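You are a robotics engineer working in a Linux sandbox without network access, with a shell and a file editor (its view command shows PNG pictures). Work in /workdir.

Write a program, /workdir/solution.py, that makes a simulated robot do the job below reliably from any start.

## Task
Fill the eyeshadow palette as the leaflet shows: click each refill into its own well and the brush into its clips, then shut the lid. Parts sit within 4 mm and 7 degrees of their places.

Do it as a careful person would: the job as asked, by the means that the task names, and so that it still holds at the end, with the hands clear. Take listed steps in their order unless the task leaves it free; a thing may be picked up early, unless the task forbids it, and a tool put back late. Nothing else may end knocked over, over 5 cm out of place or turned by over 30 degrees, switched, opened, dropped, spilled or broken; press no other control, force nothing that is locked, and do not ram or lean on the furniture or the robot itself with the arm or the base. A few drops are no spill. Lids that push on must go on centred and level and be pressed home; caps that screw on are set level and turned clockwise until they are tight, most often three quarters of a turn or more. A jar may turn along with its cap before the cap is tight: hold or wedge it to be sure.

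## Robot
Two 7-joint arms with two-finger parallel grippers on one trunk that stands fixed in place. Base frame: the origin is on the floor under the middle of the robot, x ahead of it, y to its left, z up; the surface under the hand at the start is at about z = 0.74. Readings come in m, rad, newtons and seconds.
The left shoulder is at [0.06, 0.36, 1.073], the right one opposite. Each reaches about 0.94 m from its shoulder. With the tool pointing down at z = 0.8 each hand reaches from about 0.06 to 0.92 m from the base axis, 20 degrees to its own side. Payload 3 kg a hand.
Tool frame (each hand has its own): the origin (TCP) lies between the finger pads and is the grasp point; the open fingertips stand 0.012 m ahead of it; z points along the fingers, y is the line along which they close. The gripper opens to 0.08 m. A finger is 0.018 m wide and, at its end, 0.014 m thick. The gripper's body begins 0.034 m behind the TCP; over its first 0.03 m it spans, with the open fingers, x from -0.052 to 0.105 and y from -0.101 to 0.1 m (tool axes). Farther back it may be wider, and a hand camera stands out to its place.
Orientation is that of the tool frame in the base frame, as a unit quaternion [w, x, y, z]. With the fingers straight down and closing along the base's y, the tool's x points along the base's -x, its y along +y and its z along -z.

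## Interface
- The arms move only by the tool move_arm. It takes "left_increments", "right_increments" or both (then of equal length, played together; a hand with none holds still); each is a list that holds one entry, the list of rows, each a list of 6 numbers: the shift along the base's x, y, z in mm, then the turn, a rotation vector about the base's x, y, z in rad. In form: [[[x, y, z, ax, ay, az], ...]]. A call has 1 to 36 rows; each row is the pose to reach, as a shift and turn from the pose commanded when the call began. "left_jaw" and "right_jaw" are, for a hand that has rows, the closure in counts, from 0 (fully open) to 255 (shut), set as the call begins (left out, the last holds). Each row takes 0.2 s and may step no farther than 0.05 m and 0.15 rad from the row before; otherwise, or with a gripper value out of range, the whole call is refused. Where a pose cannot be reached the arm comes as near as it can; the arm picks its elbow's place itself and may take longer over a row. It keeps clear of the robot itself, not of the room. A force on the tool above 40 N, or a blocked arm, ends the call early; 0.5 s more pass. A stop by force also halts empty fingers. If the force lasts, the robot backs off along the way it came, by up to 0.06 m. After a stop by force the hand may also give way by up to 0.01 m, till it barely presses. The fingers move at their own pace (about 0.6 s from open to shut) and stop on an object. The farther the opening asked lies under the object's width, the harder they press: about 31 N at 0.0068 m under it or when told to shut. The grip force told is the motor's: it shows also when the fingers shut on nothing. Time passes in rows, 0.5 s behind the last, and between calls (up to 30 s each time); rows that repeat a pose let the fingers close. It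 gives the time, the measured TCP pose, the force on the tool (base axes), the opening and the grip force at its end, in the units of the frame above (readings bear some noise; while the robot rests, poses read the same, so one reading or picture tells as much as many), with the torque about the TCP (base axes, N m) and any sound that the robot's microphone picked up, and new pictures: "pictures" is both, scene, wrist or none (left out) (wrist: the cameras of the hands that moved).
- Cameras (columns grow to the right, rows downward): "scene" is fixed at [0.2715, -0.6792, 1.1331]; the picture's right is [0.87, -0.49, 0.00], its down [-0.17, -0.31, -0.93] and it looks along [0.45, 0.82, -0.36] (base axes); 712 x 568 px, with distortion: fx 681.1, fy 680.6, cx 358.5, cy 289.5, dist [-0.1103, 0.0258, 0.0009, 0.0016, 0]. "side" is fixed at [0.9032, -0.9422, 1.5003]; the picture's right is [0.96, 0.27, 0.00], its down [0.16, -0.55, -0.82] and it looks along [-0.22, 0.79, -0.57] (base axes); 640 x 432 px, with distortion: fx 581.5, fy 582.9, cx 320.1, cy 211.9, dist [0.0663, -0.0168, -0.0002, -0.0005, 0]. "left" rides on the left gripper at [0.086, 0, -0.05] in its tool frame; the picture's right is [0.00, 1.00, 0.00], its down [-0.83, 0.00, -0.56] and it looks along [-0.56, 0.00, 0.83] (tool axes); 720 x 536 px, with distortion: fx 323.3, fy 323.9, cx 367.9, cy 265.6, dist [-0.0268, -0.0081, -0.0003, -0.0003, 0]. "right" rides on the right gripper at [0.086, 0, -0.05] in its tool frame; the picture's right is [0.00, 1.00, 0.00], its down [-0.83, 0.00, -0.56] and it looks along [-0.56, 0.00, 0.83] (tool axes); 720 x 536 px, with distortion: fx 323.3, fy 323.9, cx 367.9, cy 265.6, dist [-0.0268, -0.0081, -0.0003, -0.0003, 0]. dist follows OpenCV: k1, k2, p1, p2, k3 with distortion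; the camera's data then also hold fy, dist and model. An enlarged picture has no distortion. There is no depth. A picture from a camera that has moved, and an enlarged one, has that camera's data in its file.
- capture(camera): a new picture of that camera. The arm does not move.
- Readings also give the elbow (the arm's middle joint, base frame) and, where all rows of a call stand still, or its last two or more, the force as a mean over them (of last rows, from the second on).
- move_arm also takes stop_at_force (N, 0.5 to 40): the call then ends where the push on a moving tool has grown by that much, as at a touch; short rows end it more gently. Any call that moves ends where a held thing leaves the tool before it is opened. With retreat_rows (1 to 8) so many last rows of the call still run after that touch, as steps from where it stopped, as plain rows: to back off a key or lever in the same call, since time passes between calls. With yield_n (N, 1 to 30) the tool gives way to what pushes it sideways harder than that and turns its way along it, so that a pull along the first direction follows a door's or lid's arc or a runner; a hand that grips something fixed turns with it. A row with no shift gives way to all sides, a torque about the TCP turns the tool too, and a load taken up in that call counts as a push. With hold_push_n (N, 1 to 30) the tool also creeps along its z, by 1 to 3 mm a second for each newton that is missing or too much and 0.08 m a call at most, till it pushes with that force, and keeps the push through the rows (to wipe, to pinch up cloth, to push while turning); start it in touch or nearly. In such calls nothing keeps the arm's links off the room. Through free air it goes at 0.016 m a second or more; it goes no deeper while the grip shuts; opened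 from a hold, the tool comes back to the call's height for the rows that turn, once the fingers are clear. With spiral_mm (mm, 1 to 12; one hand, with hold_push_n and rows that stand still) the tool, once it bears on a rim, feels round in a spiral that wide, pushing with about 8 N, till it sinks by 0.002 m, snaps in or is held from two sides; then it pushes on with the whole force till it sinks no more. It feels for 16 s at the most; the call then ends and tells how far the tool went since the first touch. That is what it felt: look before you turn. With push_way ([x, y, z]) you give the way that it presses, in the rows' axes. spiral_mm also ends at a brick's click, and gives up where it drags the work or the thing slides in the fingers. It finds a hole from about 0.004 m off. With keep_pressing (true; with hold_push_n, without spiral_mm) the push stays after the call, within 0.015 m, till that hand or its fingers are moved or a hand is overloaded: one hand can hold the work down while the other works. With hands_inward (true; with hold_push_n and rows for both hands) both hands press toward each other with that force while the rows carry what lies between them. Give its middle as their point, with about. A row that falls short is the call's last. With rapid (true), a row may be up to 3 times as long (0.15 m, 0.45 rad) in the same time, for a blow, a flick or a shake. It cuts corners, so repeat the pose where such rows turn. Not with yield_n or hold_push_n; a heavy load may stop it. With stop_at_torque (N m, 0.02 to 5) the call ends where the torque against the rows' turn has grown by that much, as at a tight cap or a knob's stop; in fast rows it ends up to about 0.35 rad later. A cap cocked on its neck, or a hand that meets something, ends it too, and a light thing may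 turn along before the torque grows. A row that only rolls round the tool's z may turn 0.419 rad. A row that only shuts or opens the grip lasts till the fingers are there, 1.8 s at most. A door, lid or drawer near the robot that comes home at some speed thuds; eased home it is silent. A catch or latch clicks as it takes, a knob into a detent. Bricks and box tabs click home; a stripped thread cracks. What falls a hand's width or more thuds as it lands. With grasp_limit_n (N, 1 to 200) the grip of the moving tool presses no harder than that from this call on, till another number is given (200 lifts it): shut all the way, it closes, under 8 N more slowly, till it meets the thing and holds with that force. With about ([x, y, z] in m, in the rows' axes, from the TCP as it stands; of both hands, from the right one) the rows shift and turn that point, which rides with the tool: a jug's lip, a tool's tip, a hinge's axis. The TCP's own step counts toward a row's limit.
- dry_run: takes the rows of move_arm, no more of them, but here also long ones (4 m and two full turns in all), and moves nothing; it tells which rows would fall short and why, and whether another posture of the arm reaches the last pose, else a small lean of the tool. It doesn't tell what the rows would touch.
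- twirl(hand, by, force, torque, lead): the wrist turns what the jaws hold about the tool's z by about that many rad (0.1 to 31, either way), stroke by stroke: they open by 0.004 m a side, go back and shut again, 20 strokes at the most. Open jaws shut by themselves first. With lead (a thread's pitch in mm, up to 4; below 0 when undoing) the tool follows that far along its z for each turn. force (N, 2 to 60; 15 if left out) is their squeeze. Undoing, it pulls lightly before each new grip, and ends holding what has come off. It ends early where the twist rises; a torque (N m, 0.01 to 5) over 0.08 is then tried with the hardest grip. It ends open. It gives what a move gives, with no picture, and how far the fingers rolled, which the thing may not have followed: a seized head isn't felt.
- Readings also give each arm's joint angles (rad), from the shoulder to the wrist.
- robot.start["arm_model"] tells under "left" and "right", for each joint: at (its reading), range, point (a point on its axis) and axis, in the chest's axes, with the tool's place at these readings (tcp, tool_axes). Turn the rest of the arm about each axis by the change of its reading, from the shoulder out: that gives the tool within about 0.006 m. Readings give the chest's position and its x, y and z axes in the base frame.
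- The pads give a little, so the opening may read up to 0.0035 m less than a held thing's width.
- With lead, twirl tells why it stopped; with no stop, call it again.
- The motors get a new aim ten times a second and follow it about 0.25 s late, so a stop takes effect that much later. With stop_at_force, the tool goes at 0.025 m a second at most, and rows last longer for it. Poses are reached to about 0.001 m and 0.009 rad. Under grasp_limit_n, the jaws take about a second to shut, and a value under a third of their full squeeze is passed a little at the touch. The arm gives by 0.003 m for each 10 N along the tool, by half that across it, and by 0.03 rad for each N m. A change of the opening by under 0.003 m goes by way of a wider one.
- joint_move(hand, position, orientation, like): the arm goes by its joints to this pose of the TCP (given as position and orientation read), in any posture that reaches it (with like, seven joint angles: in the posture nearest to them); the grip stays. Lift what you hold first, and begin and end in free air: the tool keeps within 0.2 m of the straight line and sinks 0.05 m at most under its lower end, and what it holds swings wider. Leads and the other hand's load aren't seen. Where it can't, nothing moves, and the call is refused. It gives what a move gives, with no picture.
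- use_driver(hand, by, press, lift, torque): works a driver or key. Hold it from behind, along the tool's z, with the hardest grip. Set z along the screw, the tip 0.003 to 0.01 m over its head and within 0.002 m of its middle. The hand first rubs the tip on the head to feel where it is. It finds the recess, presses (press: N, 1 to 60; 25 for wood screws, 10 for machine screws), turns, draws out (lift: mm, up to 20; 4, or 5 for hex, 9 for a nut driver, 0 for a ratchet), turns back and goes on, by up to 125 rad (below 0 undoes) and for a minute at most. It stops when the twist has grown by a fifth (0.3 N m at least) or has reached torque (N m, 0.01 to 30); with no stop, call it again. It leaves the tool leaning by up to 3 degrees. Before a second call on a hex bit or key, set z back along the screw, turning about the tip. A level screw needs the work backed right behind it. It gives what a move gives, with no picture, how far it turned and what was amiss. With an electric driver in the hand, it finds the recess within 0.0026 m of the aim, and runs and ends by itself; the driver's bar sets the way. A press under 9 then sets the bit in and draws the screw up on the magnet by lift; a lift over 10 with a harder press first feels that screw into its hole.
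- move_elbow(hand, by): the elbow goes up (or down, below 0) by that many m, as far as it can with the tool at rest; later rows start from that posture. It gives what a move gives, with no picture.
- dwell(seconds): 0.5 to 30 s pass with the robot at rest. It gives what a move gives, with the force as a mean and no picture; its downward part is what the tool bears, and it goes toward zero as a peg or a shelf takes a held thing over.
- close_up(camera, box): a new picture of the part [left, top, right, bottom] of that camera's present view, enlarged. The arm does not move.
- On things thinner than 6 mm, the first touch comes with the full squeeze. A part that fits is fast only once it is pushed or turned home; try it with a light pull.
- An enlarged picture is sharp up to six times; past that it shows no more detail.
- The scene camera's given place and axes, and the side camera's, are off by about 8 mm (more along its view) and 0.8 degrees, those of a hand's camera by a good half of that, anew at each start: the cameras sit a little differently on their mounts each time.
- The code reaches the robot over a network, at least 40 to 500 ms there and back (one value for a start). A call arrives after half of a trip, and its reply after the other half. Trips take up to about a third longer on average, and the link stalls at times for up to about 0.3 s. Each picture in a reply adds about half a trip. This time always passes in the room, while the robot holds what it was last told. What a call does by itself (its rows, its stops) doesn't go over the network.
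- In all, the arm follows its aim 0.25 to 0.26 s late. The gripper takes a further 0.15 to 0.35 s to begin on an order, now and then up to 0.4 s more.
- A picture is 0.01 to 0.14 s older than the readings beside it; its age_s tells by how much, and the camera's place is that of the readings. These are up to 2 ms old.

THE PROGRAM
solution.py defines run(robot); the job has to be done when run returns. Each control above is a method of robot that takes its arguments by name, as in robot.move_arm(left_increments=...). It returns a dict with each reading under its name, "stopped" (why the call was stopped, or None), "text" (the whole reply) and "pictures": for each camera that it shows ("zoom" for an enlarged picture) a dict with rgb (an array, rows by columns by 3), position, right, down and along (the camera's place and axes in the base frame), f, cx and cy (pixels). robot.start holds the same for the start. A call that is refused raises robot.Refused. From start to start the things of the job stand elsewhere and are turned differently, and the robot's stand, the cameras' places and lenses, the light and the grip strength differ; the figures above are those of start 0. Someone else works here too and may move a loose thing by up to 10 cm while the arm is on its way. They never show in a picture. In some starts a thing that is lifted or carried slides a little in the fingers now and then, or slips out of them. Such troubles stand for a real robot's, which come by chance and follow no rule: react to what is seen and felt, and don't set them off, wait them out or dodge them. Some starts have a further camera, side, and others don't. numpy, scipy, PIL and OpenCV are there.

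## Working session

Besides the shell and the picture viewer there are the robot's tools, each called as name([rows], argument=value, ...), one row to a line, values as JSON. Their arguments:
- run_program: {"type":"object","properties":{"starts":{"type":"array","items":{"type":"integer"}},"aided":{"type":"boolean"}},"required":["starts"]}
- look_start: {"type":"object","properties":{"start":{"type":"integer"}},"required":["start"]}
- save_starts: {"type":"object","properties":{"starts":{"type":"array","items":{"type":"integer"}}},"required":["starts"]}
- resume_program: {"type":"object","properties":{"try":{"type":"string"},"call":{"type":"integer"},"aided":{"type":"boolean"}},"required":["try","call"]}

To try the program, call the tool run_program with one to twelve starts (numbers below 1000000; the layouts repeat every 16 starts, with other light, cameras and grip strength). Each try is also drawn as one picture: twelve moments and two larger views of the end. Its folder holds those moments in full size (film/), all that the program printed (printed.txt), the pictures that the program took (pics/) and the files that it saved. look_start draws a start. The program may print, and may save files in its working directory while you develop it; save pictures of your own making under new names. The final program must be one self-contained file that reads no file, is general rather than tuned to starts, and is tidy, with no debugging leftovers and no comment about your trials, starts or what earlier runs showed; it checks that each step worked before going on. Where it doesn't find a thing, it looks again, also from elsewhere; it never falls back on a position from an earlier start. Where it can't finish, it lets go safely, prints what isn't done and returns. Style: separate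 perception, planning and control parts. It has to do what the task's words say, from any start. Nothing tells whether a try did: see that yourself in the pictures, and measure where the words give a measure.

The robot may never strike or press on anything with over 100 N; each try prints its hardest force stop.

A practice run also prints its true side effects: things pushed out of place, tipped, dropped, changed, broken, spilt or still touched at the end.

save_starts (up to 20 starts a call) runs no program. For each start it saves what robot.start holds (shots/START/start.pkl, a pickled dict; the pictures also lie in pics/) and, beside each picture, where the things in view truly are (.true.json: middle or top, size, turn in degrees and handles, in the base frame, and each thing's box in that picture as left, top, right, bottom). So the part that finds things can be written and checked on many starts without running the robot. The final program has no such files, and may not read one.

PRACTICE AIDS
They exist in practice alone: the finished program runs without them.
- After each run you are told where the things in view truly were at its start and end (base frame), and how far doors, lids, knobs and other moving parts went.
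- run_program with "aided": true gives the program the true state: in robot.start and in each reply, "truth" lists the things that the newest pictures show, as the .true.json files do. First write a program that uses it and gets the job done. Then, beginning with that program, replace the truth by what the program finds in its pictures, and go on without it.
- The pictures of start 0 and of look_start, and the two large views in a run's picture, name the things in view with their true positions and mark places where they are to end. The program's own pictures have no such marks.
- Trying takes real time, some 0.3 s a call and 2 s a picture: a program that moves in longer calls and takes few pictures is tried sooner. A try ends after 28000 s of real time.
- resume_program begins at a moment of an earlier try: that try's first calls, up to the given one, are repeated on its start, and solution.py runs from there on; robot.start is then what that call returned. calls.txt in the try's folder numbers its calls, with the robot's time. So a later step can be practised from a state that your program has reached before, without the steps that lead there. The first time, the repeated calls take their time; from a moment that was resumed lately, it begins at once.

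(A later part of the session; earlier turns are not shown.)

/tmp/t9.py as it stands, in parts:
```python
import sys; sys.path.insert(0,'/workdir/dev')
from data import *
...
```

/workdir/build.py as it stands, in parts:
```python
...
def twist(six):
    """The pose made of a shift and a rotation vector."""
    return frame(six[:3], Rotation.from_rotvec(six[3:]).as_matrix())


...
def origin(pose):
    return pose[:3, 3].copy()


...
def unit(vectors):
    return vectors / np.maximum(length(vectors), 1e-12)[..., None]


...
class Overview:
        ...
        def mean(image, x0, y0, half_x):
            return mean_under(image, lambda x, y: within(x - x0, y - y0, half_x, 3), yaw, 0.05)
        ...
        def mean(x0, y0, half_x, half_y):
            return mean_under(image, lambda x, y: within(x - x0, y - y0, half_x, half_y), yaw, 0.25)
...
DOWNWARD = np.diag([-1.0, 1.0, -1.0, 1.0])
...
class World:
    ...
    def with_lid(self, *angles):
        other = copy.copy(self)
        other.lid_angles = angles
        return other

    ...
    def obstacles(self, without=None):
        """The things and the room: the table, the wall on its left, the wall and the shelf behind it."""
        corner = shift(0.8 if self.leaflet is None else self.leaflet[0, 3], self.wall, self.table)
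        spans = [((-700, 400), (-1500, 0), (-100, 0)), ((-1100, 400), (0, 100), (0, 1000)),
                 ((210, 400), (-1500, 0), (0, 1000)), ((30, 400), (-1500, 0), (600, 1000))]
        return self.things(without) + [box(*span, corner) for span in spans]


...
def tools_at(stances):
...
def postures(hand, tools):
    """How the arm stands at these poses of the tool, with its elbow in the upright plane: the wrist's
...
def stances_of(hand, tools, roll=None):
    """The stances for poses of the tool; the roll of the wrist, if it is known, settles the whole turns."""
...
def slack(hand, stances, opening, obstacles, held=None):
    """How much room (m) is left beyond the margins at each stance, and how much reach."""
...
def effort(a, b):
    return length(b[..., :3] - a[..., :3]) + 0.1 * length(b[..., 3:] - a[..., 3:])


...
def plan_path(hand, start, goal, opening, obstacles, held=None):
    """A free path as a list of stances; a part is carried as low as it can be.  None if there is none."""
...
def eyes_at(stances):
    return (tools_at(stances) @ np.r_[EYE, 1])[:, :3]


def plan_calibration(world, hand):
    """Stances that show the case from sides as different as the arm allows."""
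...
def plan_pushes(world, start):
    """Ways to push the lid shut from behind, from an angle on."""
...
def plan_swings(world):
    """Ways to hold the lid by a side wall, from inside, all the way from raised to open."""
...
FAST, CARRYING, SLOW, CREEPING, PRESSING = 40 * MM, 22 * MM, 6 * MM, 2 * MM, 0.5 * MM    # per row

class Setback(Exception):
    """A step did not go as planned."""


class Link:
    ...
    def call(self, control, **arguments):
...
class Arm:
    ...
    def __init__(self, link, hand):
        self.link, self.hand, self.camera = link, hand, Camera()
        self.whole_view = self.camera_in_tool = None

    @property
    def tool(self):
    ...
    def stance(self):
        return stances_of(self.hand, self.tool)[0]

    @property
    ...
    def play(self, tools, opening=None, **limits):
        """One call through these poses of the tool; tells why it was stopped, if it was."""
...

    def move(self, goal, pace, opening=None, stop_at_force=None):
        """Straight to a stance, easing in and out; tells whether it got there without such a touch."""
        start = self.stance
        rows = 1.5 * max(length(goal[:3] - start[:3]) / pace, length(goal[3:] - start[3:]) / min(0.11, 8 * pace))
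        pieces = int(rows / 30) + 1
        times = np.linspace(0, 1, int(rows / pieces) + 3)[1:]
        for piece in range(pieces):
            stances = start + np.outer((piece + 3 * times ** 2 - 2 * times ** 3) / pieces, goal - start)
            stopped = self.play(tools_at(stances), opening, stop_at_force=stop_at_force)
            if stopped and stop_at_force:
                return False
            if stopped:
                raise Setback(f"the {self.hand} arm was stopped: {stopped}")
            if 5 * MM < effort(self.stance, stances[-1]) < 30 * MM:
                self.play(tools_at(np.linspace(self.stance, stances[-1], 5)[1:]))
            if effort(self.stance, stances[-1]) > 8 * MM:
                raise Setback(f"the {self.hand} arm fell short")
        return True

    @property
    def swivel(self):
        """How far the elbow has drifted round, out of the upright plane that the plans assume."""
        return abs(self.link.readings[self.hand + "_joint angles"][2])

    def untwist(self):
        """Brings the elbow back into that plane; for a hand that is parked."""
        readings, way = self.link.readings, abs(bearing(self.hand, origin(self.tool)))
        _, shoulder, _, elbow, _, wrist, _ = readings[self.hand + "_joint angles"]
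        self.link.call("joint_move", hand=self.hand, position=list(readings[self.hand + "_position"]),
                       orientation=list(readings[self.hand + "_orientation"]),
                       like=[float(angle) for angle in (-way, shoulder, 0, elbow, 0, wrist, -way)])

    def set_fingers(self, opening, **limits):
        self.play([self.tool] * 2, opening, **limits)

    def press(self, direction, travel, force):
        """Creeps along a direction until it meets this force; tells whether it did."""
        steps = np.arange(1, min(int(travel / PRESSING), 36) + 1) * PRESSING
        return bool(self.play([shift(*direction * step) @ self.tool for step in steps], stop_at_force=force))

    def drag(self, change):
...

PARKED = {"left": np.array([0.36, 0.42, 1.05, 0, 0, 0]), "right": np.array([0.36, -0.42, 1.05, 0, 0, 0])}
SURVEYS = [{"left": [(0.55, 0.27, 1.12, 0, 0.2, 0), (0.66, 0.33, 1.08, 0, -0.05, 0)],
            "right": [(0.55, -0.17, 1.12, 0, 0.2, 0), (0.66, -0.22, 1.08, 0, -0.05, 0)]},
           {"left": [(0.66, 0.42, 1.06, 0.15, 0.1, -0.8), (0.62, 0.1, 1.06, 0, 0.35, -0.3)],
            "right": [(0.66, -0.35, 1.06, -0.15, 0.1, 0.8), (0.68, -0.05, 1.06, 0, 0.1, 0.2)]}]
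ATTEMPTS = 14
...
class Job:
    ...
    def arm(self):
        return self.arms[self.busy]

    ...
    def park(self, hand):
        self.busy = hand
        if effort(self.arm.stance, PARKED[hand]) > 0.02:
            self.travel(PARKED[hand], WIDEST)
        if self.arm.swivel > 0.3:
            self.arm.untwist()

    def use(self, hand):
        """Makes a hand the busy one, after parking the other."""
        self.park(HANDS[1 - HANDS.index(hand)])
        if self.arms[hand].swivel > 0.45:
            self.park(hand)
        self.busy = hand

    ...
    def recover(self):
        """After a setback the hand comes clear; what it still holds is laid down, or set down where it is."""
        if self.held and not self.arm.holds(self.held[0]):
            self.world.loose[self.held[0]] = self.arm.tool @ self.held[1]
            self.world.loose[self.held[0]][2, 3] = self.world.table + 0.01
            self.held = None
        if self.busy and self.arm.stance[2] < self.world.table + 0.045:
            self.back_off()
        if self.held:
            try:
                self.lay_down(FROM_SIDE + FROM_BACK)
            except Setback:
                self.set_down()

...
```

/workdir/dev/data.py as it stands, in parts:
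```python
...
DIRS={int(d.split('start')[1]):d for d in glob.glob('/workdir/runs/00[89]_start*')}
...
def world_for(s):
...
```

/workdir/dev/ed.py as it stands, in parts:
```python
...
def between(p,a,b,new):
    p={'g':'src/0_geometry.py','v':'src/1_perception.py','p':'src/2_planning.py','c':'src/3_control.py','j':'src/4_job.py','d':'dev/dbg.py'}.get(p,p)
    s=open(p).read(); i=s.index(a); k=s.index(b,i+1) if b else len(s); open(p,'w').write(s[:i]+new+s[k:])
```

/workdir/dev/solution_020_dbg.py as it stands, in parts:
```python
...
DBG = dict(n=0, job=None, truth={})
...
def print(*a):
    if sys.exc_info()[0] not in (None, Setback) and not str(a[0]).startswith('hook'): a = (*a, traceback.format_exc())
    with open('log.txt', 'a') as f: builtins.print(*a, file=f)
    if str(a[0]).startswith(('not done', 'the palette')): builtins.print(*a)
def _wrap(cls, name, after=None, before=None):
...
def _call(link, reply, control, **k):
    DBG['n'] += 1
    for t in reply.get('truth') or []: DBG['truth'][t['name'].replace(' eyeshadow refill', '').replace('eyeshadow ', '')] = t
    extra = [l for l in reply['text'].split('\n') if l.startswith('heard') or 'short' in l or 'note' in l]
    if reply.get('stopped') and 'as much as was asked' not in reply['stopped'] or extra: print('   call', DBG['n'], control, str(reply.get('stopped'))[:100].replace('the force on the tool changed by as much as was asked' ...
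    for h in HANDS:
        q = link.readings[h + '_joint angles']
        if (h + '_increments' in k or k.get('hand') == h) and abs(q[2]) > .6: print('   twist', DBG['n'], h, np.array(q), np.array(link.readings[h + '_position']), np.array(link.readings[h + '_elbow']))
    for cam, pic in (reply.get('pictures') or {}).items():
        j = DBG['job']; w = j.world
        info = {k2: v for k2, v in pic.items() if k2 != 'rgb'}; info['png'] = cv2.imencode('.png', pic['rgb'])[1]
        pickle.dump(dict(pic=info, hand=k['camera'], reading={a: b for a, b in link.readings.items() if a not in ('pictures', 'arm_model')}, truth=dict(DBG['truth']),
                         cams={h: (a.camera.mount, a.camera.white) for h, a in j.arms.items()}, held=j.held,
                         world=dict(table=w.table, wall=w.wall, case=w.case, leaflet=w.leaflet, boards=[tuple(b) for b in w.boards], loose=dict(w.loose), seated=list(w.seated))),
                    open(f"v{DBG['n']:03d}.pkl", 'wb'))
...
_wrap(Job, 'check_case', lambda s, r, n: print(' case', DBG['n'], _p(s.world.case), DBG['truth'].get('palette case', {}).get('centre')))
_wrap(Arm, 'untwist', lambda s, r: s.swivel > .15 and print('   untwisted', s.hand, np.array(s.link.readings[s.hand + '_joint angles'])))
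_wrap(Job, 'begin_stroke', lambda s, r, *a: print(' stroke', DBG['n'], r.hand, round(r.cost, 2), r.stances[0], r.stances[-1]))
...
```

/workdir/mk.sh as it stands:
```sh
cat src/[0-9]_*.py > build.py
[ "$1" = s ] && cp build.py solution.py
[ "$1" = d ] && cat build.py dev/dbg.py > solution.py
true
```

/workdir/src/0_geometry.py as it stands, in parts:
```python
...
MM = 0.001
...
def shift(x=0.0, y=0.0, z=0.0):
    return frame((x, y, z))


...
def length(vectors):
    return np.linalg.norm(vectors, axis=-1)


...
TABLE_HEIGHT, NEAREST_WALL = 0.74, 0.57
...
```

```bash
cd /workdir; cat > /tmp/e.py <<'EOF'
import sys; sys.path.insert(0,'/workdir/dev'); from ed import *
sub('c','''        self.whole_view = self.camera_in_tool = None
''','''        self.whole_view = self.camera_in_tool = None
        self.stalls = 0             # the moves in a row that were blocked or fell short
''')
sub('c','''        return stances_of(self.hand, self.tool)[0]
''','''        return stances_of(self.hand, self.tool, self.joints[6] * (1 if self.hand == "left" else -1))[0]

    @property
    def joints(self):
        return self.link.readings[self.hand + "_joint angles"]
''')
between('c','    def move(self','    def set_fingers(','''    def move(self, goal, pace, opening=None, stop_at_force=None):
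        """Straight to a stance, piece by piece; tells whether it got there without such a touch."""
        start = self.stance
        turning = length(goal[3:] - start[3:])
        rows = 1.5 * max(length(goal[:3] - start[:3]) / pace, turning / min(0.11, 8 * pace))
        pieces = int(max(rows / 30, turning / 1.1)) + 1
        times = np.linspace(0, 1, int(rows / pieces) + 3)
        for piece in range(pieces):
            stances = start + np.outer((piece + 3 * times ** 2 - 2 * times ** 3) / pieces, goal - start)
            stopped = self.play(tools_at(stances[1:]), opening, stop_at_force=stop_at_force)
            if stopped and "blocked" not in stopped:
                if stop_at_force:
                    return False
                raise Setback(f"the {self.hand} arm was stopped: {stopped}")
            if pace > SLOW:
                self.keep_elbow_up()
            if not stopped and 5 * MM < effort(self.stance, stances[-1]) < 30 * MM:
                self.play(tools_at(np.linspace(self.stance, stances[-1], 5)[1:]))
            if stopped or effort(self.stance, stances[-1]) > 8 * MM:
                self.stalls += 1
                self.play(tools_at(np.linspace(self.stance, stances[0], 2 + len(stances))[1:]))
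                raise Setback(f"the {self.hand} arm " + ("was blocked" if stopped else "fell short"))
        self.stalls = 0
        return True

    def keep_elbow_up(self):
        """Brings the elbow back into the upright plane that the plans assume, once it has drifted out."""
        near_wall = self.link.readings[self.hand + "_elbow"][1] > NEAREST_WALL - 0.15
        if abs(np.sin(self.joints[1]) * np.sin(self.joints[2])) > (0.15 if near_wall else 0.3):
            self.link.call("move_elbow", hand=self.hand, by=0.3)

    def unwind(self):
        """Goes by its joints to the parked stance, in a plain posture; a low hand first rises as far as it can."""
        if self.stance[2] < 0.95:
            self.play([shift(z=height) @ self.tool for height in np.linspace(0.02, 0.18, 12)])
        x, y, z, w = Rotation.from_matrix(DOWNWARD[:3, :3]).as_quat()
        self.link.call("joint_move", hand=self.hand, position=PARKED[self.hand][:3].tolist(),
                       orientation=[w, x, y, z], like=PARKED_JOINTS)
        self.stalls = 0

''')
sub('c','''        x, y, z, w = Rotation.from_matrix(DOWNWARD[:3, :3]).as_quat()
''','')
sub('c','orientation=[w, x, y, z], like','orientation=[0.0, 0.0, 1.0, 0.0], like')
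sub('c','''

class Setback(''','''PARKED = {"left": np.array([0.36, 0.42, 1.05, 0, 0, 0]), "right": np.array([0.36, -0.42, 1.05, 0, 0, 0])}
PARKED_JOINTS = [-0.2, -0.78, 0.0, 2.81, 0.0, 1.1, -0.2]


class Setback(''')
sub('j','''PARKED = {"left": np.array([0.36, 0.42, 1.05, 0, 0, 0]), "right": np.array([0.36, -0.42, 1.05, 0, 0, 0])}
''','')
sub('j','''        if self.arm.swivel > 0.3:
            self.arm.untwist()
''','''        if abs(self.arm.joints[2]) > 0.3:
            self.arm.unwind()
''')
sub('j','''        if self.arms[hand].swivel > 0.45:
''','''        if abs(self.arms[hand].joints[2]) > 0.9:
''')
sub('j','''        if self.busy and self.arm.stance[2] <''','''        if self.busy and self.arm.stalls > 1:
            self.arm.unwind()
        if self.busy and self.arm.stance[2] <''')
sub('d','''_wrap(Arm, 'untwist', lambda s, r: s.swivel > .15 and print('   untwisted', s.hand, np.array(s.link.readings[s.hand + '_joint angles'])))''','''_wrap(Arm, 'unwind', lambda s, r: abs(s.joints[2]) > .15 and print('   untwisted', s.hand, np.array(s.joints)), lambda s: s.stalls and print('   UNWIND', s.hand, np.array(s.joints)))''')
sub('d','''and abs(q[2]) > .6: print('   twist', DBG['n'], h,''','''and (abs(np.sin(q[1]) * np.sin(q[2])) > .4 or q[5] < .1 or link.readings[h + '_elbow'][1] > .46): print('   twist', DBG['n'], control[5:], h,''')
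sub('d',"""if l.startswith('heard') or 'short' in l or 'note' in l]""","""if l.startswith('heard') or control != 'move_elbow' and ('short' in l or 'note' in l)]""")
EOF
python3 /tmp/e.py; sh mk.sh; cat /tmp/t9.py; OMP_NUM_THREADS=1 python3 /tmp/t9.py 2>&1 | cut -c1-220
```

```text
import sys; sys.path.insert(0,'/workdir/dev')
from data import *
import time
def desc(o):
    g=S.inverse(o.grip); return f"{o.hand[0]}(p{np.degrees(np.arctan2(-g[0,2],-g[2,2])):.0f} c{o.cost:.1f})"
def sim(w,n):
    o=f' {n[:3]}:'
    for k in range(5):
        w.lid_angles=[S.LID_OPEN]
        t0=time.time(); means,tr=S.choose_means(w,n,'left',[],[])
        if tr is None: o+='NONE'; break
        if means=='raise the lid': o+='LID '; w.lid_angles=[S.LID_RAISED]
        if means=='shove':
            sh=tr
            o+=f'SHOVE({sh.hand[0]} c{sh.cost:.1f} {sh.way[:2]} lean{np.degrees(sh.stance[3:5]).round()} top{sh.from_above} {time.time()-t0:.0f}s)'; w.loose[n]=S.shift(*sh.way)@w.loose[n]; continue
        p=tr.pick; o+=desc(p)
        end=S.rest_options(w,n,p.hand,[p.grip],tr.attitudes,p.stance)[0] if tr.attitudes else S.seat_options(w,n,p.hand,[p.grip])[0]
        path=S.plan_path(end.hand,S.backed(p.stance),S.backed(end.stance),.032,w.obstacles(n),S.Box(p.grip,S.part_box(n).half))
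        o+='!nopath' if path is None else (f'h{max(p[2] for p in path):.2f}' if max(p[2] for p in path)>.83 else '')
        if not tr.attitudes: break
        w.loose[n]=S.tools_at(end.stance)[0]@p.grip; o+=f'>z{w.loose[n][2,2]:.1f} '
    w.loose[n]=w.seat(n); h,st=S.plan_press(w,n,S.PARKED,'left')
    if h is None: o+='NOPRESS'
    elif S.length(st[3:5])>.1: o+=f'P{np.degrees(S.length(st[3:5])):.0f}'
    w.loose.pop(n); w.seated.append(n); return o
if __name__=='__main__':
  for s in (map(int,sys.argv[1:]) if sys.argv[1:] else sorted(DIRS)):
    w=world_for(s); w.wall=.6; t0=time.time()
    print(s,''.join(sim(w,n) for n in S.PARTS),round(time.time()-t0),flush=True)
16  pur:l(p-8 c0.5) pin:r(p16 c1.0) cre:l(p-0 c0.4) tea:r(p-0 c0.2) bro:l(p-0 c0.5) ora:l(p-0 c0.4) bru:r(p-0 c0.9) 2
17  pur:r(p-0 c0.4) pin:r(p-0 c0.5) cre:r(p-0 c0.4) tea:r(p-0 c0.2) bro:l(p-0 c0.4) ora:l(p-0 c0.4) bru:l(p-0 c0.7) 2
18  pur:l(p24 c1.2)h0.96 pin:l(p-0 c0.4) cre:LID l(p-0 c0.2)h0.90>z1.0 r(p-0 c0.4)P8 tea:r(p-0 c0.2) bro:l(p24 c0.9) ora:l(p-0 c0.4)P8 bru:l(p-0 c0.7) 8
19  pur:l(p40 c1.4)>z1.0 r(p-0 c0.2) pin:r(p-8 c0.9) cre:l(p-0 c0.7) tea:l(p-0 c0.2) bro:SHOVE(l c4.9 [-0.04  -0.005] lean[-20. -30.] topTrue 1s)SHOVE(l c1.5 [-0.078  0.018] lean[-20. -20.] topTrue 1s)l(p-0 c0.4) ora:l(p
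20  pur:l(p-8 c0.4) pin:l(p-0 c0.4)h0.90 cre:l(p-0 c0.6) tea:r(p-0 c0.2)h0.90 bro:l(p-0 c0.4) ora:l(p-8 c0.7) bru:SHOVE(r c1.4 [ 0.014 -0.079] lean[ 0. -0.] topTrue 1s)r(p-0 c0.7)h0.90 3
21  pur:r(p-0 c0.2)P8 pin:r(p8 c0.6) cre:l(p-0 c0.4) tea:r(p-0 c0.2) bro:l(p-0 c0.5) ora:l(p-0 c0.4) bru:r(p-0 c0.7) 2
22  pur:l(p-0 c0.2) pin:r(p-0 c0.4) cre:l(p-0 c0.4) tea:r(p-0 c0.2) bro:l(p-0 c0.4) ora:l(p-0 c0.4) bru:r(p-0 c0.7) 2
23  pur:l(p8 c0.5)>z1.0 r(p-0 c0.2)P8 pin:r(p-0 c0.4)P8 cre:LID r(p-0 c0.6)>z1.0 r(p-0 c0.4) tea:r(p-0 c0.2) bro:l(p-0 c0.4)h0.85 ora:l(p-0 c0.4)h0.90 bru:l(p-0 c0.8) 6
24  pur:l(p-8 c0.4) pin:r(p8 c0.7) cre:l(p-0 c0.4) tea:l(p-16 c1.4)h0.85 bro:r(p40 c1.4)>z1.0 r(p-0 c0.4)h0.85 ora:l(p-0 c0.4) bru:l(p-0 c0.9) 8
25  pur:l(p-8 c0.4)P8 pin:l(p-0 c0.4) cre:l(p-0 c0.4) tea:r(p-0 c0.2) bro:l(p-0 c0.4) ora:l(p-8 c0.8) bru:r(p-0 c0.7) 2
26  pur:r(p-0 c0.4) pin:SHOVE(r c1.1 [-0.029  0.028] lean[ 0. 10.] topTrue 4s)l(p-0 c0.4) cre:l(p-0 c0.5) tea:r(p-0 c0.2) bro:l(p-0 c0.5) ora:l(p-0 c0.6) bru:r(p-0 c0.7) 6
27  pur:l(p-0 c0.2) pin:l(p-0 c0.4) cre:l(p-0 c0.4) tea:l(p8 c0.8)h0.90 bro:r(p-0 c0.4) ora:l(p-0 c0.4) bru:r(p-0 c0.6) 2
28  pur:l(p8 c0.6) pin:l(p-0 c0.5)h0.85 cre:l(p-0 c0.4) tea:r(p-0 c0.2)h0.85 bro:l(p8 c0.8) ora:SHOVE(l c1.1 [-0.033 -0.023] lean[ 10. -10.] topTrue 4s)l(p-0 c0.5) bru:l(p-0 c0.6) 6
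29  pur:l(p-0 c0.2) pin:r(p-0 c0.2)h0.90>z1.0 l(p-0 c0.4) cre:l(p24 c1.5)P11 tea:r(p8 c0.5)h0.90 bro:SHOVE(l c2.5 [-0.079  0.011] lean[-40. -20.] topTrue 1s)l(p-0 c1.0) ora:l(p-0 c0.5) bru:r(p-16 c1.7)h0.85 5
30  pur:l(p-0 c0.2) pin:r(p16 c1.3) cre:l(p-0 c0.7) tea:r(p-0 c0.2)h0.85 bro:l(p-0 c0.4) ora:l(p-0 c0.4) bru:SHOVE(l c1.2 [-0.08  0.  ] lean[  0. -12.] topFalse 1s)l(p-0 c0.7) 5
31  pur:l(p16 c0.8)h0.90 pin:r(p-8 c0.6)P8 cre:l(p-0 c0.2)h0.85>z1.0 r(p-0 c0.4) tea:l(p-0 c0.3) bro:l(p-8 c0.9)h0.90 ora:SHOVE(l c1.2 [0.006 0.04 ] lean[-10.  10.] topTrue 1s)l(p-0 c0.4)h0.90 bru:r(p-0 c0.7) 4
```

```bash
cd /workdir; mkdir -p /tmp/old; cp dev/solution_020_clean.py /tmp/old/build.py; sed "s#^from data import \*#sys.path.insert(0,'/tmp/old'); import build\nfrom data import *#" /tmp/t9.py > /tmp/t9o.py; OMP_NUM_THREADS=1 python3 /tmp/t9o.py 19 24 26 28 31 | cut -c1-330; OMP_NUM_THREADS=1 python3 /tmp/t9.py 19 | cut -c150-430; cat > /tmp/t10.py <<'EOF'
import sys; sys.path.insert(0,'/workdir/dev')
from data import *
for s in sorted(DIRS):
    w=world_for(s); w.wall=.58; o=f'{s} '
    for h in S.HANDS:
        st=S.plan_calibration(w,h); e=S.unit(S.eyes_at(np.array(st))-S.origin(w.case)); ok=sum(S.plan_path(h,a,b,.08,w.obstacles()) is not None for a,b in zip([S.PARKED[h]]+st,st+[S.PARKED[h]]))
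        o+=f'{h[0]}{len(st)}/{ok} sv{np.linalg.svd(e-e.mean(0))[1][:2].round(2)} '
    sw=S.plan_swings(w); pu=S.plan_pushes(w,S.LID_OPEN); pr=S.plan_pushes(w,S.LID_RAISED); w.seated=list(S.PARTS); w.loose={}
    f=lambda x,op,ww:' '.join(f"{k.hand[0]}{k.cost:.2f}{'' if S.plan_path(k.hand,S.PARKED[k.hand],k.entry,op,ww.obstacles()) is not None else '!'}" for k in x[:3])
    print(o,'swing',f(sw,.016,w),'| push',f(pu,0,w),'| raised',f(pr,0,w.with_lid(S.LID_RAISED)))
EOF
OMP_NUM_THREADS=1 python3 /tmp/t10.py
```

```text
19  pur:l(p-16 c0.7) pin:r(p-8 c0.9) cre:l(p-0 c0.4) tea:l(p-0 c0.2) bro:SHOVE(l c4.7 [-0.04  -0.005] lean[-20. -30.] topTrue 1s)SHOVE(l c1.4 [-0.078  0.018] lean[-20. -20.] topTrue 1s)l(p-0 c0.4) ora:l(p24 c1.3) bru:LID l(p-0 c1.8)h0.90>z1.0 l(p-0 c0.7) 7
24  pur:l(p-0 c0.2) pin:r(p8 c0.7) cre:l(p-0 c0.4) tea:l(p40 c1.3) bro:l(p40 c1.6)h0.90 ora:l(p-0 c0.4) bru:l(p-0 c0.9) 9
26  pur:l(p-0 c0.4) pin:r(p-8 c0.8) cre:l(p-0 c0.4) tea:r(p-0 c0.2) bro:l(p-0 c0.5) ora:l(p-0 c0.6) bru:r(p-0 c0.7) 2
28  pur:l(p-8 c0.5) pin:l(p-0 c0.5)h0.85 cre:l(p-0 c0.4) tea:r(p-0 c0.2)h0.85 bro:l(p-0 c0.4) ora:l(p32 c1.4) bru:l(p-0 c0.6) 7
31  pur:l(p16 c0.8)h0.90 pin:r(p-8 c0.6)P8 cre:l(p-0 c0.2)h0.85>z1.0 r(p-0 c0.4) tea:l(p-0 c0.3) bro:l(p-0 c0.4)h0.90 ora:SHOVE(l c1.2 [0.006 0.04 ] lean[-10.  10.] topTrue 1s)l(p-0 c0.4)h0.90 bru:r(p-0 c0.7) 4
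E(l c1.5 [-0.078  0.018] lean[-20. -20.] topTrue 1s)l(p-0 c0.4) ora:l(p24 c1.3) bru:LID l(p-0 c1.8)h0.90>z1.0 l(p8 c0.9) 9
16 l6/7 sv[0.99 0.64] r6/7 sv[1.09 0.91]  swing l0.09 l0.09 l0.09 | push l0.00 l0.00 r0.06 | raised l0.00 l0.00 r0.00
17 l6/7 sv[1.   0.57] r6/7 sv[0.99 0.64]  swing r0.22 r0.22 l0.25 | push  | raised r0.00 r0.00 r0.10
18 l6/7 sv[1.02 0.92] r6/7 sv[1.   0.57]  swing l0.09 l0.09 l0.15 | push l0.05 l0.05 l0.15 | raised l0.05 l0.05 l0.15
19 l6/7 sv[1.02 0.92] r6/7 sv[1.11 0.48]  swing r0.10 r0.10 r0.28 | push l0.06 l0.06 l0.18 | raised l0.06 l0.06 l0.16
20 l6/7 sv[1.   0.57] r6/7 sv[1.11 0.48]  swing l0.09 l0.09 l0.09 | push l0.00 r0.03 l0.15 | raised l0.00 r0.03 l0.10
21 l6/7 sv[1.11 0.48] r6/7 sv[1.12 0.75]  swing l0.18 l0.18 l0.36 | push  | raised r0.00 r0.00 r0.10
22 l6/7 sv[1.02 0.92] r6/7 sv[1.06 0.53]  swing l0.09 l0.09 l0.09 | push l0.00 l0.00 r0.00 | raised l0.00 l0.00 r0.00
23 l6/7 sv[1.02 0.92] r6/7 sv[1.11 0.48]  swing l0.09 l0.09 r0.09 | push l0.00 l0.15 l0.15 | raised l0.00 r0.01 l0.10
24 l6/7 sv[0.99 0.64] r5/6 sv[0.76 0.44]  swing l0.38 l0.38 | push l0.00 l0.00 l0.15 | raised l0.00 l0.00 l0.10
25 l6/7 sv[1.11 0.48] r6/7 sv[1.11 0.48]  swing  | push  | raised l0.29 l0.29 l0.38
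26 l6/7 sv[0.99 0.64] r6/7 sv[1.12 0.75]  swing l0.09 r0.23 r0.23 | push  | raised l0.00 l0.00 r0.00
27 l6/7 sv[1.02 0.92] r6/7 sv[1.02 0.92]  swing l0.09 l0.09 l0.09 | push l0.00 r0.00 l0.15 | raised l0.00 r0.00 l0.10
28 l6/7 sv[1.09 0.92] r5/6 sv[0.87 0.27]  swing l0.09 l0.09 l0.26 | push l0.00 l0.15 l0.21 | raised l0.00 l0.10 l0.10
29 l6/7 sv[1.11 0.48] r6/7 sv[1.   0.57]  swing l0.09 l0.09 r0.09 | push r0.00 r0.15 r0.15 | raised r0.00 r0.10 r0.10
30 l6/7 sv[1.02 0.92] r6/7 sv[0.99 0.64]  swing l0.09 l0.09 l0.09 | push l0.00 r0.00 l0.15 | raised l0.00 r0.00 l0.10
31 l6/7 sv[1.   0.57] r6/7 sv[1.23 0.48]  swing r0.09 r0.09 r0.09 | push l0.00 l0.15 l0.15 | raised l0.00 l0.10 l0.10
```

```bash
cd /workdir; cat > /tmp/t11.py <<'EOF'
import sys; sys.path.insert(0,'/workdir/dev')
from data import *
import importlib.util
sp=importlib.util.spec_from_file_location('old','/tmp/old/build.py'); O=importlib.util.module_from_spec(sp); sp.loader.exec_module(O)
for s in (25,24,21,17):
    w=world_for(s); w.wall=.58
    for k in O.plan_swings(w)[:5]:
        st=np.r_[[k.entry],k.stances]; T=S.tools_at(st); p=S.postures(k.hand,T); room,sp=S.slack(k.hand,st,.016,w.obstacles(S.LID))
        print(s,k.hand,round(k.cost,2),st[1].round(2),'stretch',S.length(p.wrist).max().round(3),'tw',p.twist[[0,1,8,-1]].round(1),'bend',p.bend[[0,1,8,-1]].round(2),p.bend.min().round(2),'roll',p.roll[[0,1,8,-1]].round(1),'room',room[sp>=0].min(initial=1).round(4))
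EOF
python3 /tmp/t11.py; grep -h -A3 " stroke" runs/021_start25/log.txt | cut -c1-130 | head
```

```text
25 left 0.09 [ 0.76  0.08  0.85 -0.02 -1.05 -0.02] stretch 0.666 tw [2.3 2.3 1.7 0.2] bend [0.46 0.42 0.   0.57] 0.0 roll [-3.7 -3.8  2.   0.5] room 0.014
25 left 0.09 [ 0.76  0.08  0.85 -0.02 -1.05 -3.16] stretch 0.666 tw [2.3 2.3 1.7 0.2] bend [0.46 0.42 0.   0.57] 0.0 roll [-0.6 -0.6 -1.2 -2.6] room 0.014
25 right 0.09 [ 0.76 -0.05  0.85 -0.02 -1.05 -0.02] stretch 0.674 tw [2.2 2.2 1.4 0.2] bend [0.5  0.46 0.   0.62] 0.0 roll [ 3.8  3.8 -1.7 -0.6] room 0.014
25 right 0.09 [ 0.76 -0.05  0.85 -0.02 -1.05  3.12] stretch 0.674 tw [2.2 2.2 1.4 0.2] bend [0.5  0.46 0.   0.62] 0.0 roll [0.6 0.7 1.4 2.6] room 0.0065
25 left 0.21 [ 0.76  0.08  0.85 -0.02 -0.87 -0.02] stretch 0.693 tw [2.1 2.1 0.7 0.1] bend [0.   0.   0.28 0.87] 0.0 roll [-3.9 -3.9  0.9  0.4] room 0.014
24 left 0.37 [ 0.62  0.14  0.85 -0.14  0.86 -2.98] stretch 0.707 tw [0.3 0.3 0.3 0.1] bend [1.96 1.83 1.31 0.74] 0.74 roll [-2.8 -2.8 -2.8 -2.7] room 0.014
24 left 0.37 [ 0.62  0.14  0.85 -0.14  0.86  0.16] stretch 0.707 tw [0.3 0.3 0.3 0.1] bend [1.96 1.83 1.31 0.74] 0.74 roll [0.4 0.4 0.4 0.5] room 0.014
21 left 0.09 [ 0.7   0.02  0.85  0.15 -1.04  0.14] stretch 0.64 tw [1.9 1.9 1.3 0.4] bend [0.67 0.63 0.4  0.57] 0.39 roll [-3.8 -3.9  1.8  0.9] room 0.014
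21 left 0.09 [ 0.7   0.02  0.85  0.15 -1.04 -3.  ] stretch 0.64 tw [1.9 1.9 1.3 0.4] bend [0.67 0.63 0.4  0.57] 0.39 roll [-0.7 -0.7 -1.3 -2.3] room 0.014
21 left 0.09 [ 0.7   0.02  0.85  0.12 -0.86  0.14] stretch 0.663 tw [1.7 1.7 0.9 0.1] bend [0.51 0.49 0.4  0.78] 0.39 roll [2.2 2.2 1.3 0.7] room 0.014
21 left 0.09 [ 0.7   0.02  0.85  0.12 -0.86 -3.  ] stretch 0.663 tw [1.7 1.7 0.9 0.1] bend [0.51 0.49 0.4  0.78] 0.39 roll [-0.9 -1.  -1.8 -2.5] room 0.014
21 right 0.09 [ 0.72 -0.12  0.85  0.15 -1.04  0.14] stretch 0.617 tw [2.7 2.7 2.6 0.2] bend [0.46 0.41 0.   0.41] 0.0 roll [ 3.4  3.5  3.5 -0.3] room 0.014
17 left 0.09 [ 0.7   0.04  0.85  0.   -1.05  0.  ] stretch 0.627 tw [2.2 2.2 1.7 0.3] bend [0.57 0.53 0.   0.48] 0.0 roll [-3.7 -3.7  2.   0.7] room 0.014
17 left 0.09 [ 0.7   0.04  0.85  0.   -1.05 -3.14] stretch 0.627 tw [2.2 2.2 1.7 0.3] bend [0.57 0.53 0.   0.48] 0.0 roll [-0.6 -0.6 -1.2 -2.5] room 0.014
17 left 0.09 [ 0.7   0.04  0.85  0.   -0.87  0.  ] stretch 0.653 tw [2.  2.  0.9 0.1] bend [0.39 0.36 0.28 0.73] 0.0 roll [2.4 2.3 1.2 0.5] room 0.014
17 left 0.09 [ 0.7   0.04  0.85  0.   -0.87 -3.14] stretch 0.653 tw [2.  2.  0.9 0.1] bend [0.39 0.36 0.28 0.73] 0.0 roll [-0.8 -0.8 -1.9 -2.6] room 0.0105
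17 right 0.09 [ 0.7  -0.09  0.85  0.   -1.05  0.  ] stretch 0.607 tw [2.4 2.3 2.  0.3] bend [0.56 0.52 0.   0.42] 0.0 roll [ 3.6  3.6 -2.3 -0.6] room 0.014
 stroke 320 left 0.09 [ 0.76  0.08  0.84 -0.02 -1.05 -0.02] [ 0.82  0.08  0.83 -0.01 -0.35 -0.02]
   twist 321 left [-2.57 -1.03  2.85  1.25  0.2   0.56  0.29] [0.82 0.08 0.83] [0.33 0.21 1.17]
  swept 321 [ 821.5    82.6   829.9    -7.62 -353.9   -20.32] [0.5, 0.2, -0.3] 0.0163 0.1
   twist 322 left [-2.57 -1.03  2.84  1.25  0.2   0.57  0.29] [0.82 0.08 0.83] [0.33 0.21 1.17]
--
 stroke 329 left 0.29 [ 0.8   0.01  0.87 -0.08 -0.15 -0.02] [ 0.66  0.02  0.78 -0.08 -0.15 -0.02]
   call 332 move_arm None ['heard: click']
  swept 332 [ 661.4    16.5   788.8   -81.52 -155.49  -18.07] [0.1, -0.5, 0.2] 0.0001 25.0
  press True 0.7852 [-0.3, -0.4, 1.0]
```

```bash
cd /workdir && wc -l src/*.py && cat src/0_geometry.py && cat mk.sh
```

```text
   203 src/0_geometry.py
   647 src/1_perception.py
   617 src/2_planning.py
   153 src/3_control.py
   472 src/4_job.py
  2092 total
"""Fill an eyeshadow palette as its leaflet shows: six refills, the brush, then the lid.

The parts of this file: geometry and the shapes of things, perception (pictures to poses),
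planning (poses to paths), control (paths to calls of the robot) and the job itself.
"""
import copy
import itertools
from collections import namedtuple
from functools import partial

import cv2
import numpy as np
from scipy.spatial.transform import Rotation

# ======================================================================================
# Geometry.  A pose is a 4 x 4 matrix in the base frame; lengths are in m, angles in rad.
# ======================================================================================

MM = 0.001
DEG = np.pi / 180
UP = np.array([0.0, 0.0, 1.0])


def frame(position=(0, 0, 0), axes=np.eye(3)):
    pose = np.eye(4)
    pose[:3, :3], pose[:3, 3] = axes, position
    return pose


def shift(x=0.0, y=0.0, z=0.0):
    return frame((x, y, z))


def turn(x=0.0, y=0.0, z=0.0):
    return frame(axes=Rotation.from_rotvec((x, y, z)).as_matrix())


def twist(six):
    """The pose made of a shift and a rotation vector."""
    return frame(six[:3], Rotation.from_rotvec(six[3:]).as_matrix())


def level(x, y, z, yaw):
    return shift(x, y, z) @ turn(z=yaw)


def inverse(pose):
    return frame(-pose[:3, :3].T @ pose[:3, 3], pose[:3, :3].T)


def apply(pose, points):
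    return np.asarray(points, float) @ pose[:3, :3].T + pose[:3, 3]


def origin(pose):
    return pose[:3, 3].copy()


def yaw_of(pose):
    return np.arctan2(pose[1, 0], pose[0, 0])


def rotation_vector(axes):
    return Rotation.from_matrix(axes).as_rotvec()


def length(vectors):
    return np.linalg.norm(vectors, axis=-1)


def dot(a, b):
    return (a * b).sum(-1)


def unit(vectors):
    return vectors / np.maximum(length(vectors), 1e-12)[..., None]


def wrapped(angle, period=2 * np.pi):
    return (angle + period / 2) % period - period / 2


def angle_between(a, b):
    return np.arccos(np.clip(unit(a) @ unit(b), -1, 1))


Box = namedtuple("Box", "pose half")
CORNERS = np.array(list(itertools.product((-1, 1), repeat=3)), float)


def box(x, y, z, pose=np.eye(4)):
    """The box that spans these ranges (in mm) along the axes of the pose."""
    spans = np.array([x, y, z]) * MM
    return Box(pose @ frame(spans.mean(1)), np.abs(spans[:, 1] - spans[:, 0]) / 2)


def placed(pose, boxes):
    return [Box(pose @ b.pose, b.half) for b in boxes]


def grown(boxes, by):
    return [Box(b.pose, b.half + by) for b in boxes]


def blocked(eye, points, boxes):
    """Which of the points the boxes hide from the eye."""
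    hidden = np.zeros(points.shape[:-1], bool)
    for b in boxes:
        start = apply(inverse(b.pose), eye)
        rays = (points - eye) @ b.pose[:3, :3] + 1e-12
        low, high = (-b.half - start) / rays, (b.half - start) / rays
        enters, leaves = np.minimum(low, high).max(-1), np.maximum(low, high).min(-1)
        hidden |= (enters < leaves) & (enters < 1) & (leaves > 0)
    return hidden


def separation(poses_a, half_a, poses_b, half_b):
    """The gap between pairs of boxes, by separating axes; below zero where they overlap."""
    a, b = poses_a[:, :3, :3].transpose(0, 2, 1), poses_b[:, :3, :3].transpose(0, 2, 1)
    crossed = np.cross(a[:, :, None], b[:, None]).reshape(-1, 9, 3)
    axes = np.concatenate([a, b, unit(crossed + 1e-7)], 1)
    apart = np.abs(axes @ (poses_b[:, :3, 3] - poses_a[:, :3, 3])[..., None])
    extent = (np.abs(axes @ poses_a[:, :3, :3]) @ half_a[..., None]
              + np.abs(axes @ poses_b[:, :3, :3]) @ half_b[..., None])
    return (apart - extent).max((1, 2))


# ======================================================================================
# Shapes.  The case's frame lies in the middle of its top, with x toward the hinge.
# ======================================================================================

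TABLE_HEIGHT, NEAREST_WALL = 0.74, 0.57
CASE_HALF = np.array([60.0, 70.0]) * MM
CASE_HEIGHT = 14 * MM
WELL_HALF = 16.48 * MM
WELL_DEPTH = 5 * MM
WELLS = {"purple": (33, -44), "pink": (33, 0), "cream": (33, 44),      # in the leaflet's order
         "teal": (-15, -44), "brown": (-15, 0), "orange": (-15, 44)}
BRUSH, CASE, LID = "brush", "case", "lid"
PARTS = (*WELLS, BRUSH)
CLIP_LINE, CLIP_SPREAD, CLIP_TOP, CLIP_SEAT = -45 * MM, 26 * MM, 9 * MM, 7 * MM
HINGE = 61 * MM
LID_OPEN, LID_LENGTH, LID_THICKNESS = 125 * DEG, 121.5 * MM, 17.4 * MM
REFILL_HALF = np.array([16.0, 16.0, 7.0]) * MM
RING_HALF, REFILL_ROUNDING = 13.75 * MM, 1.25 * MM
BRUSH_RADIUS, HANDLE_HALF, BRUSH_HALF = 5.2 * MM, 31.8 * MM, 58 * MM
BOARD_HALF, BOARD_HEIGHT = np.array([100.0, 75.0]) * MM, 9 * MM
LEAFLET_HALF_WIDTH, LEAFLET_SLOPE, LEAFLET_LEAN = 210 * MM, 297 * MM, 27 * DEG
FINGERTIP = 12 * MM


def seat_of(name):
    """Where a part ends, in the case's frame."""
    if name == BRUSH:
        return level(CLIP_LINE, 0, CLIP_SEAT, np.pi / 2)
    return shift(*np.array(WELLS[name]) * MM, REFILL_HALF[2] - WELL_DEPTH)


def part_box(name):
    half = np.array([BRUSH_HALF, BRUSH_RADIUS, BRUSH_RADIUS]) if name == BRUSH else REFILL_HALF
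    return Box(np.eye(4), half)


def case_boxes(case):
    clips = [box((-54, -36), (side * 23, side * 29), (0, 9), case) for side in (-1, 1)]
    return [box((-60, 60), (-70, 70), (-14, 0), case)] + clips


def lid_frame(case, angle):
    """On the hinge; the lid reaches along -x, and z points out of its outer face."""
    return case @ shift(HINGE) @ turn(y=angle)


def lid_box(lid):
    return box((-LID_LENGTH / MM, 2), (-70, 70), (0, LID_THICKNESS / MM), lid)


def leaflet_face(leaflet):
    """From the middle of the leaflet's foot: z runs up its face, x into it."""
    return leaflet @ turn(y=LEAFLET_LEAN)


def leaflet_boxes(leaflet):
    return [box((0, 5), (-210, 210), (0, 297), leaflet_face(leaflet)),
            box((0, 195), (-210, 210), (0, 4), leaflet),
            box((100, 195), (-210, 210), (0, 190), leaflet)]


def finger_boxes(opening):
    """The two fingertips and then the two shanks, in the tool's frame."""
    inner = opening / MM / 2
    tips = [box((-9, 9), (s * inner, s * (inner + 14.5)), (-7, 12)) for s in (-1, 1)]
    shanks = [box((-10.5, 10.5), (s * (inner + 5), s * (inner + 26)), (-34, -7)) for s in (-1, 1)]
    return tips + shanks


HAND_BOXES = [box((-20, 20), (-102, 102), (-60, -34)),                      # body
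              box((-29, 29), (-104, 104), (-108, -60)),
              box((-53, -25), (-22, 22), (-84, -46)),                       # block
              box((-17, 17), (-15, 15), (-34, 4), shift(86 * MM, 0, -50 * MM) @ turn(y=-34 * DEG)),
              box((25, 85), (-7, 7), (-100, -66)),                          # camera and its strut
              box((-45, 45), (-90, 100), (-155, -108)),                     # last link
              box((-45, 45), (-45, 45), (-260, -155))]
cat src/[0-9]_*.py > build.py
[ "$1" = s ] && cp build.py solution.py
[ "$1" = d ] && cat build.py dev/dbg.py > solution.py
true
```

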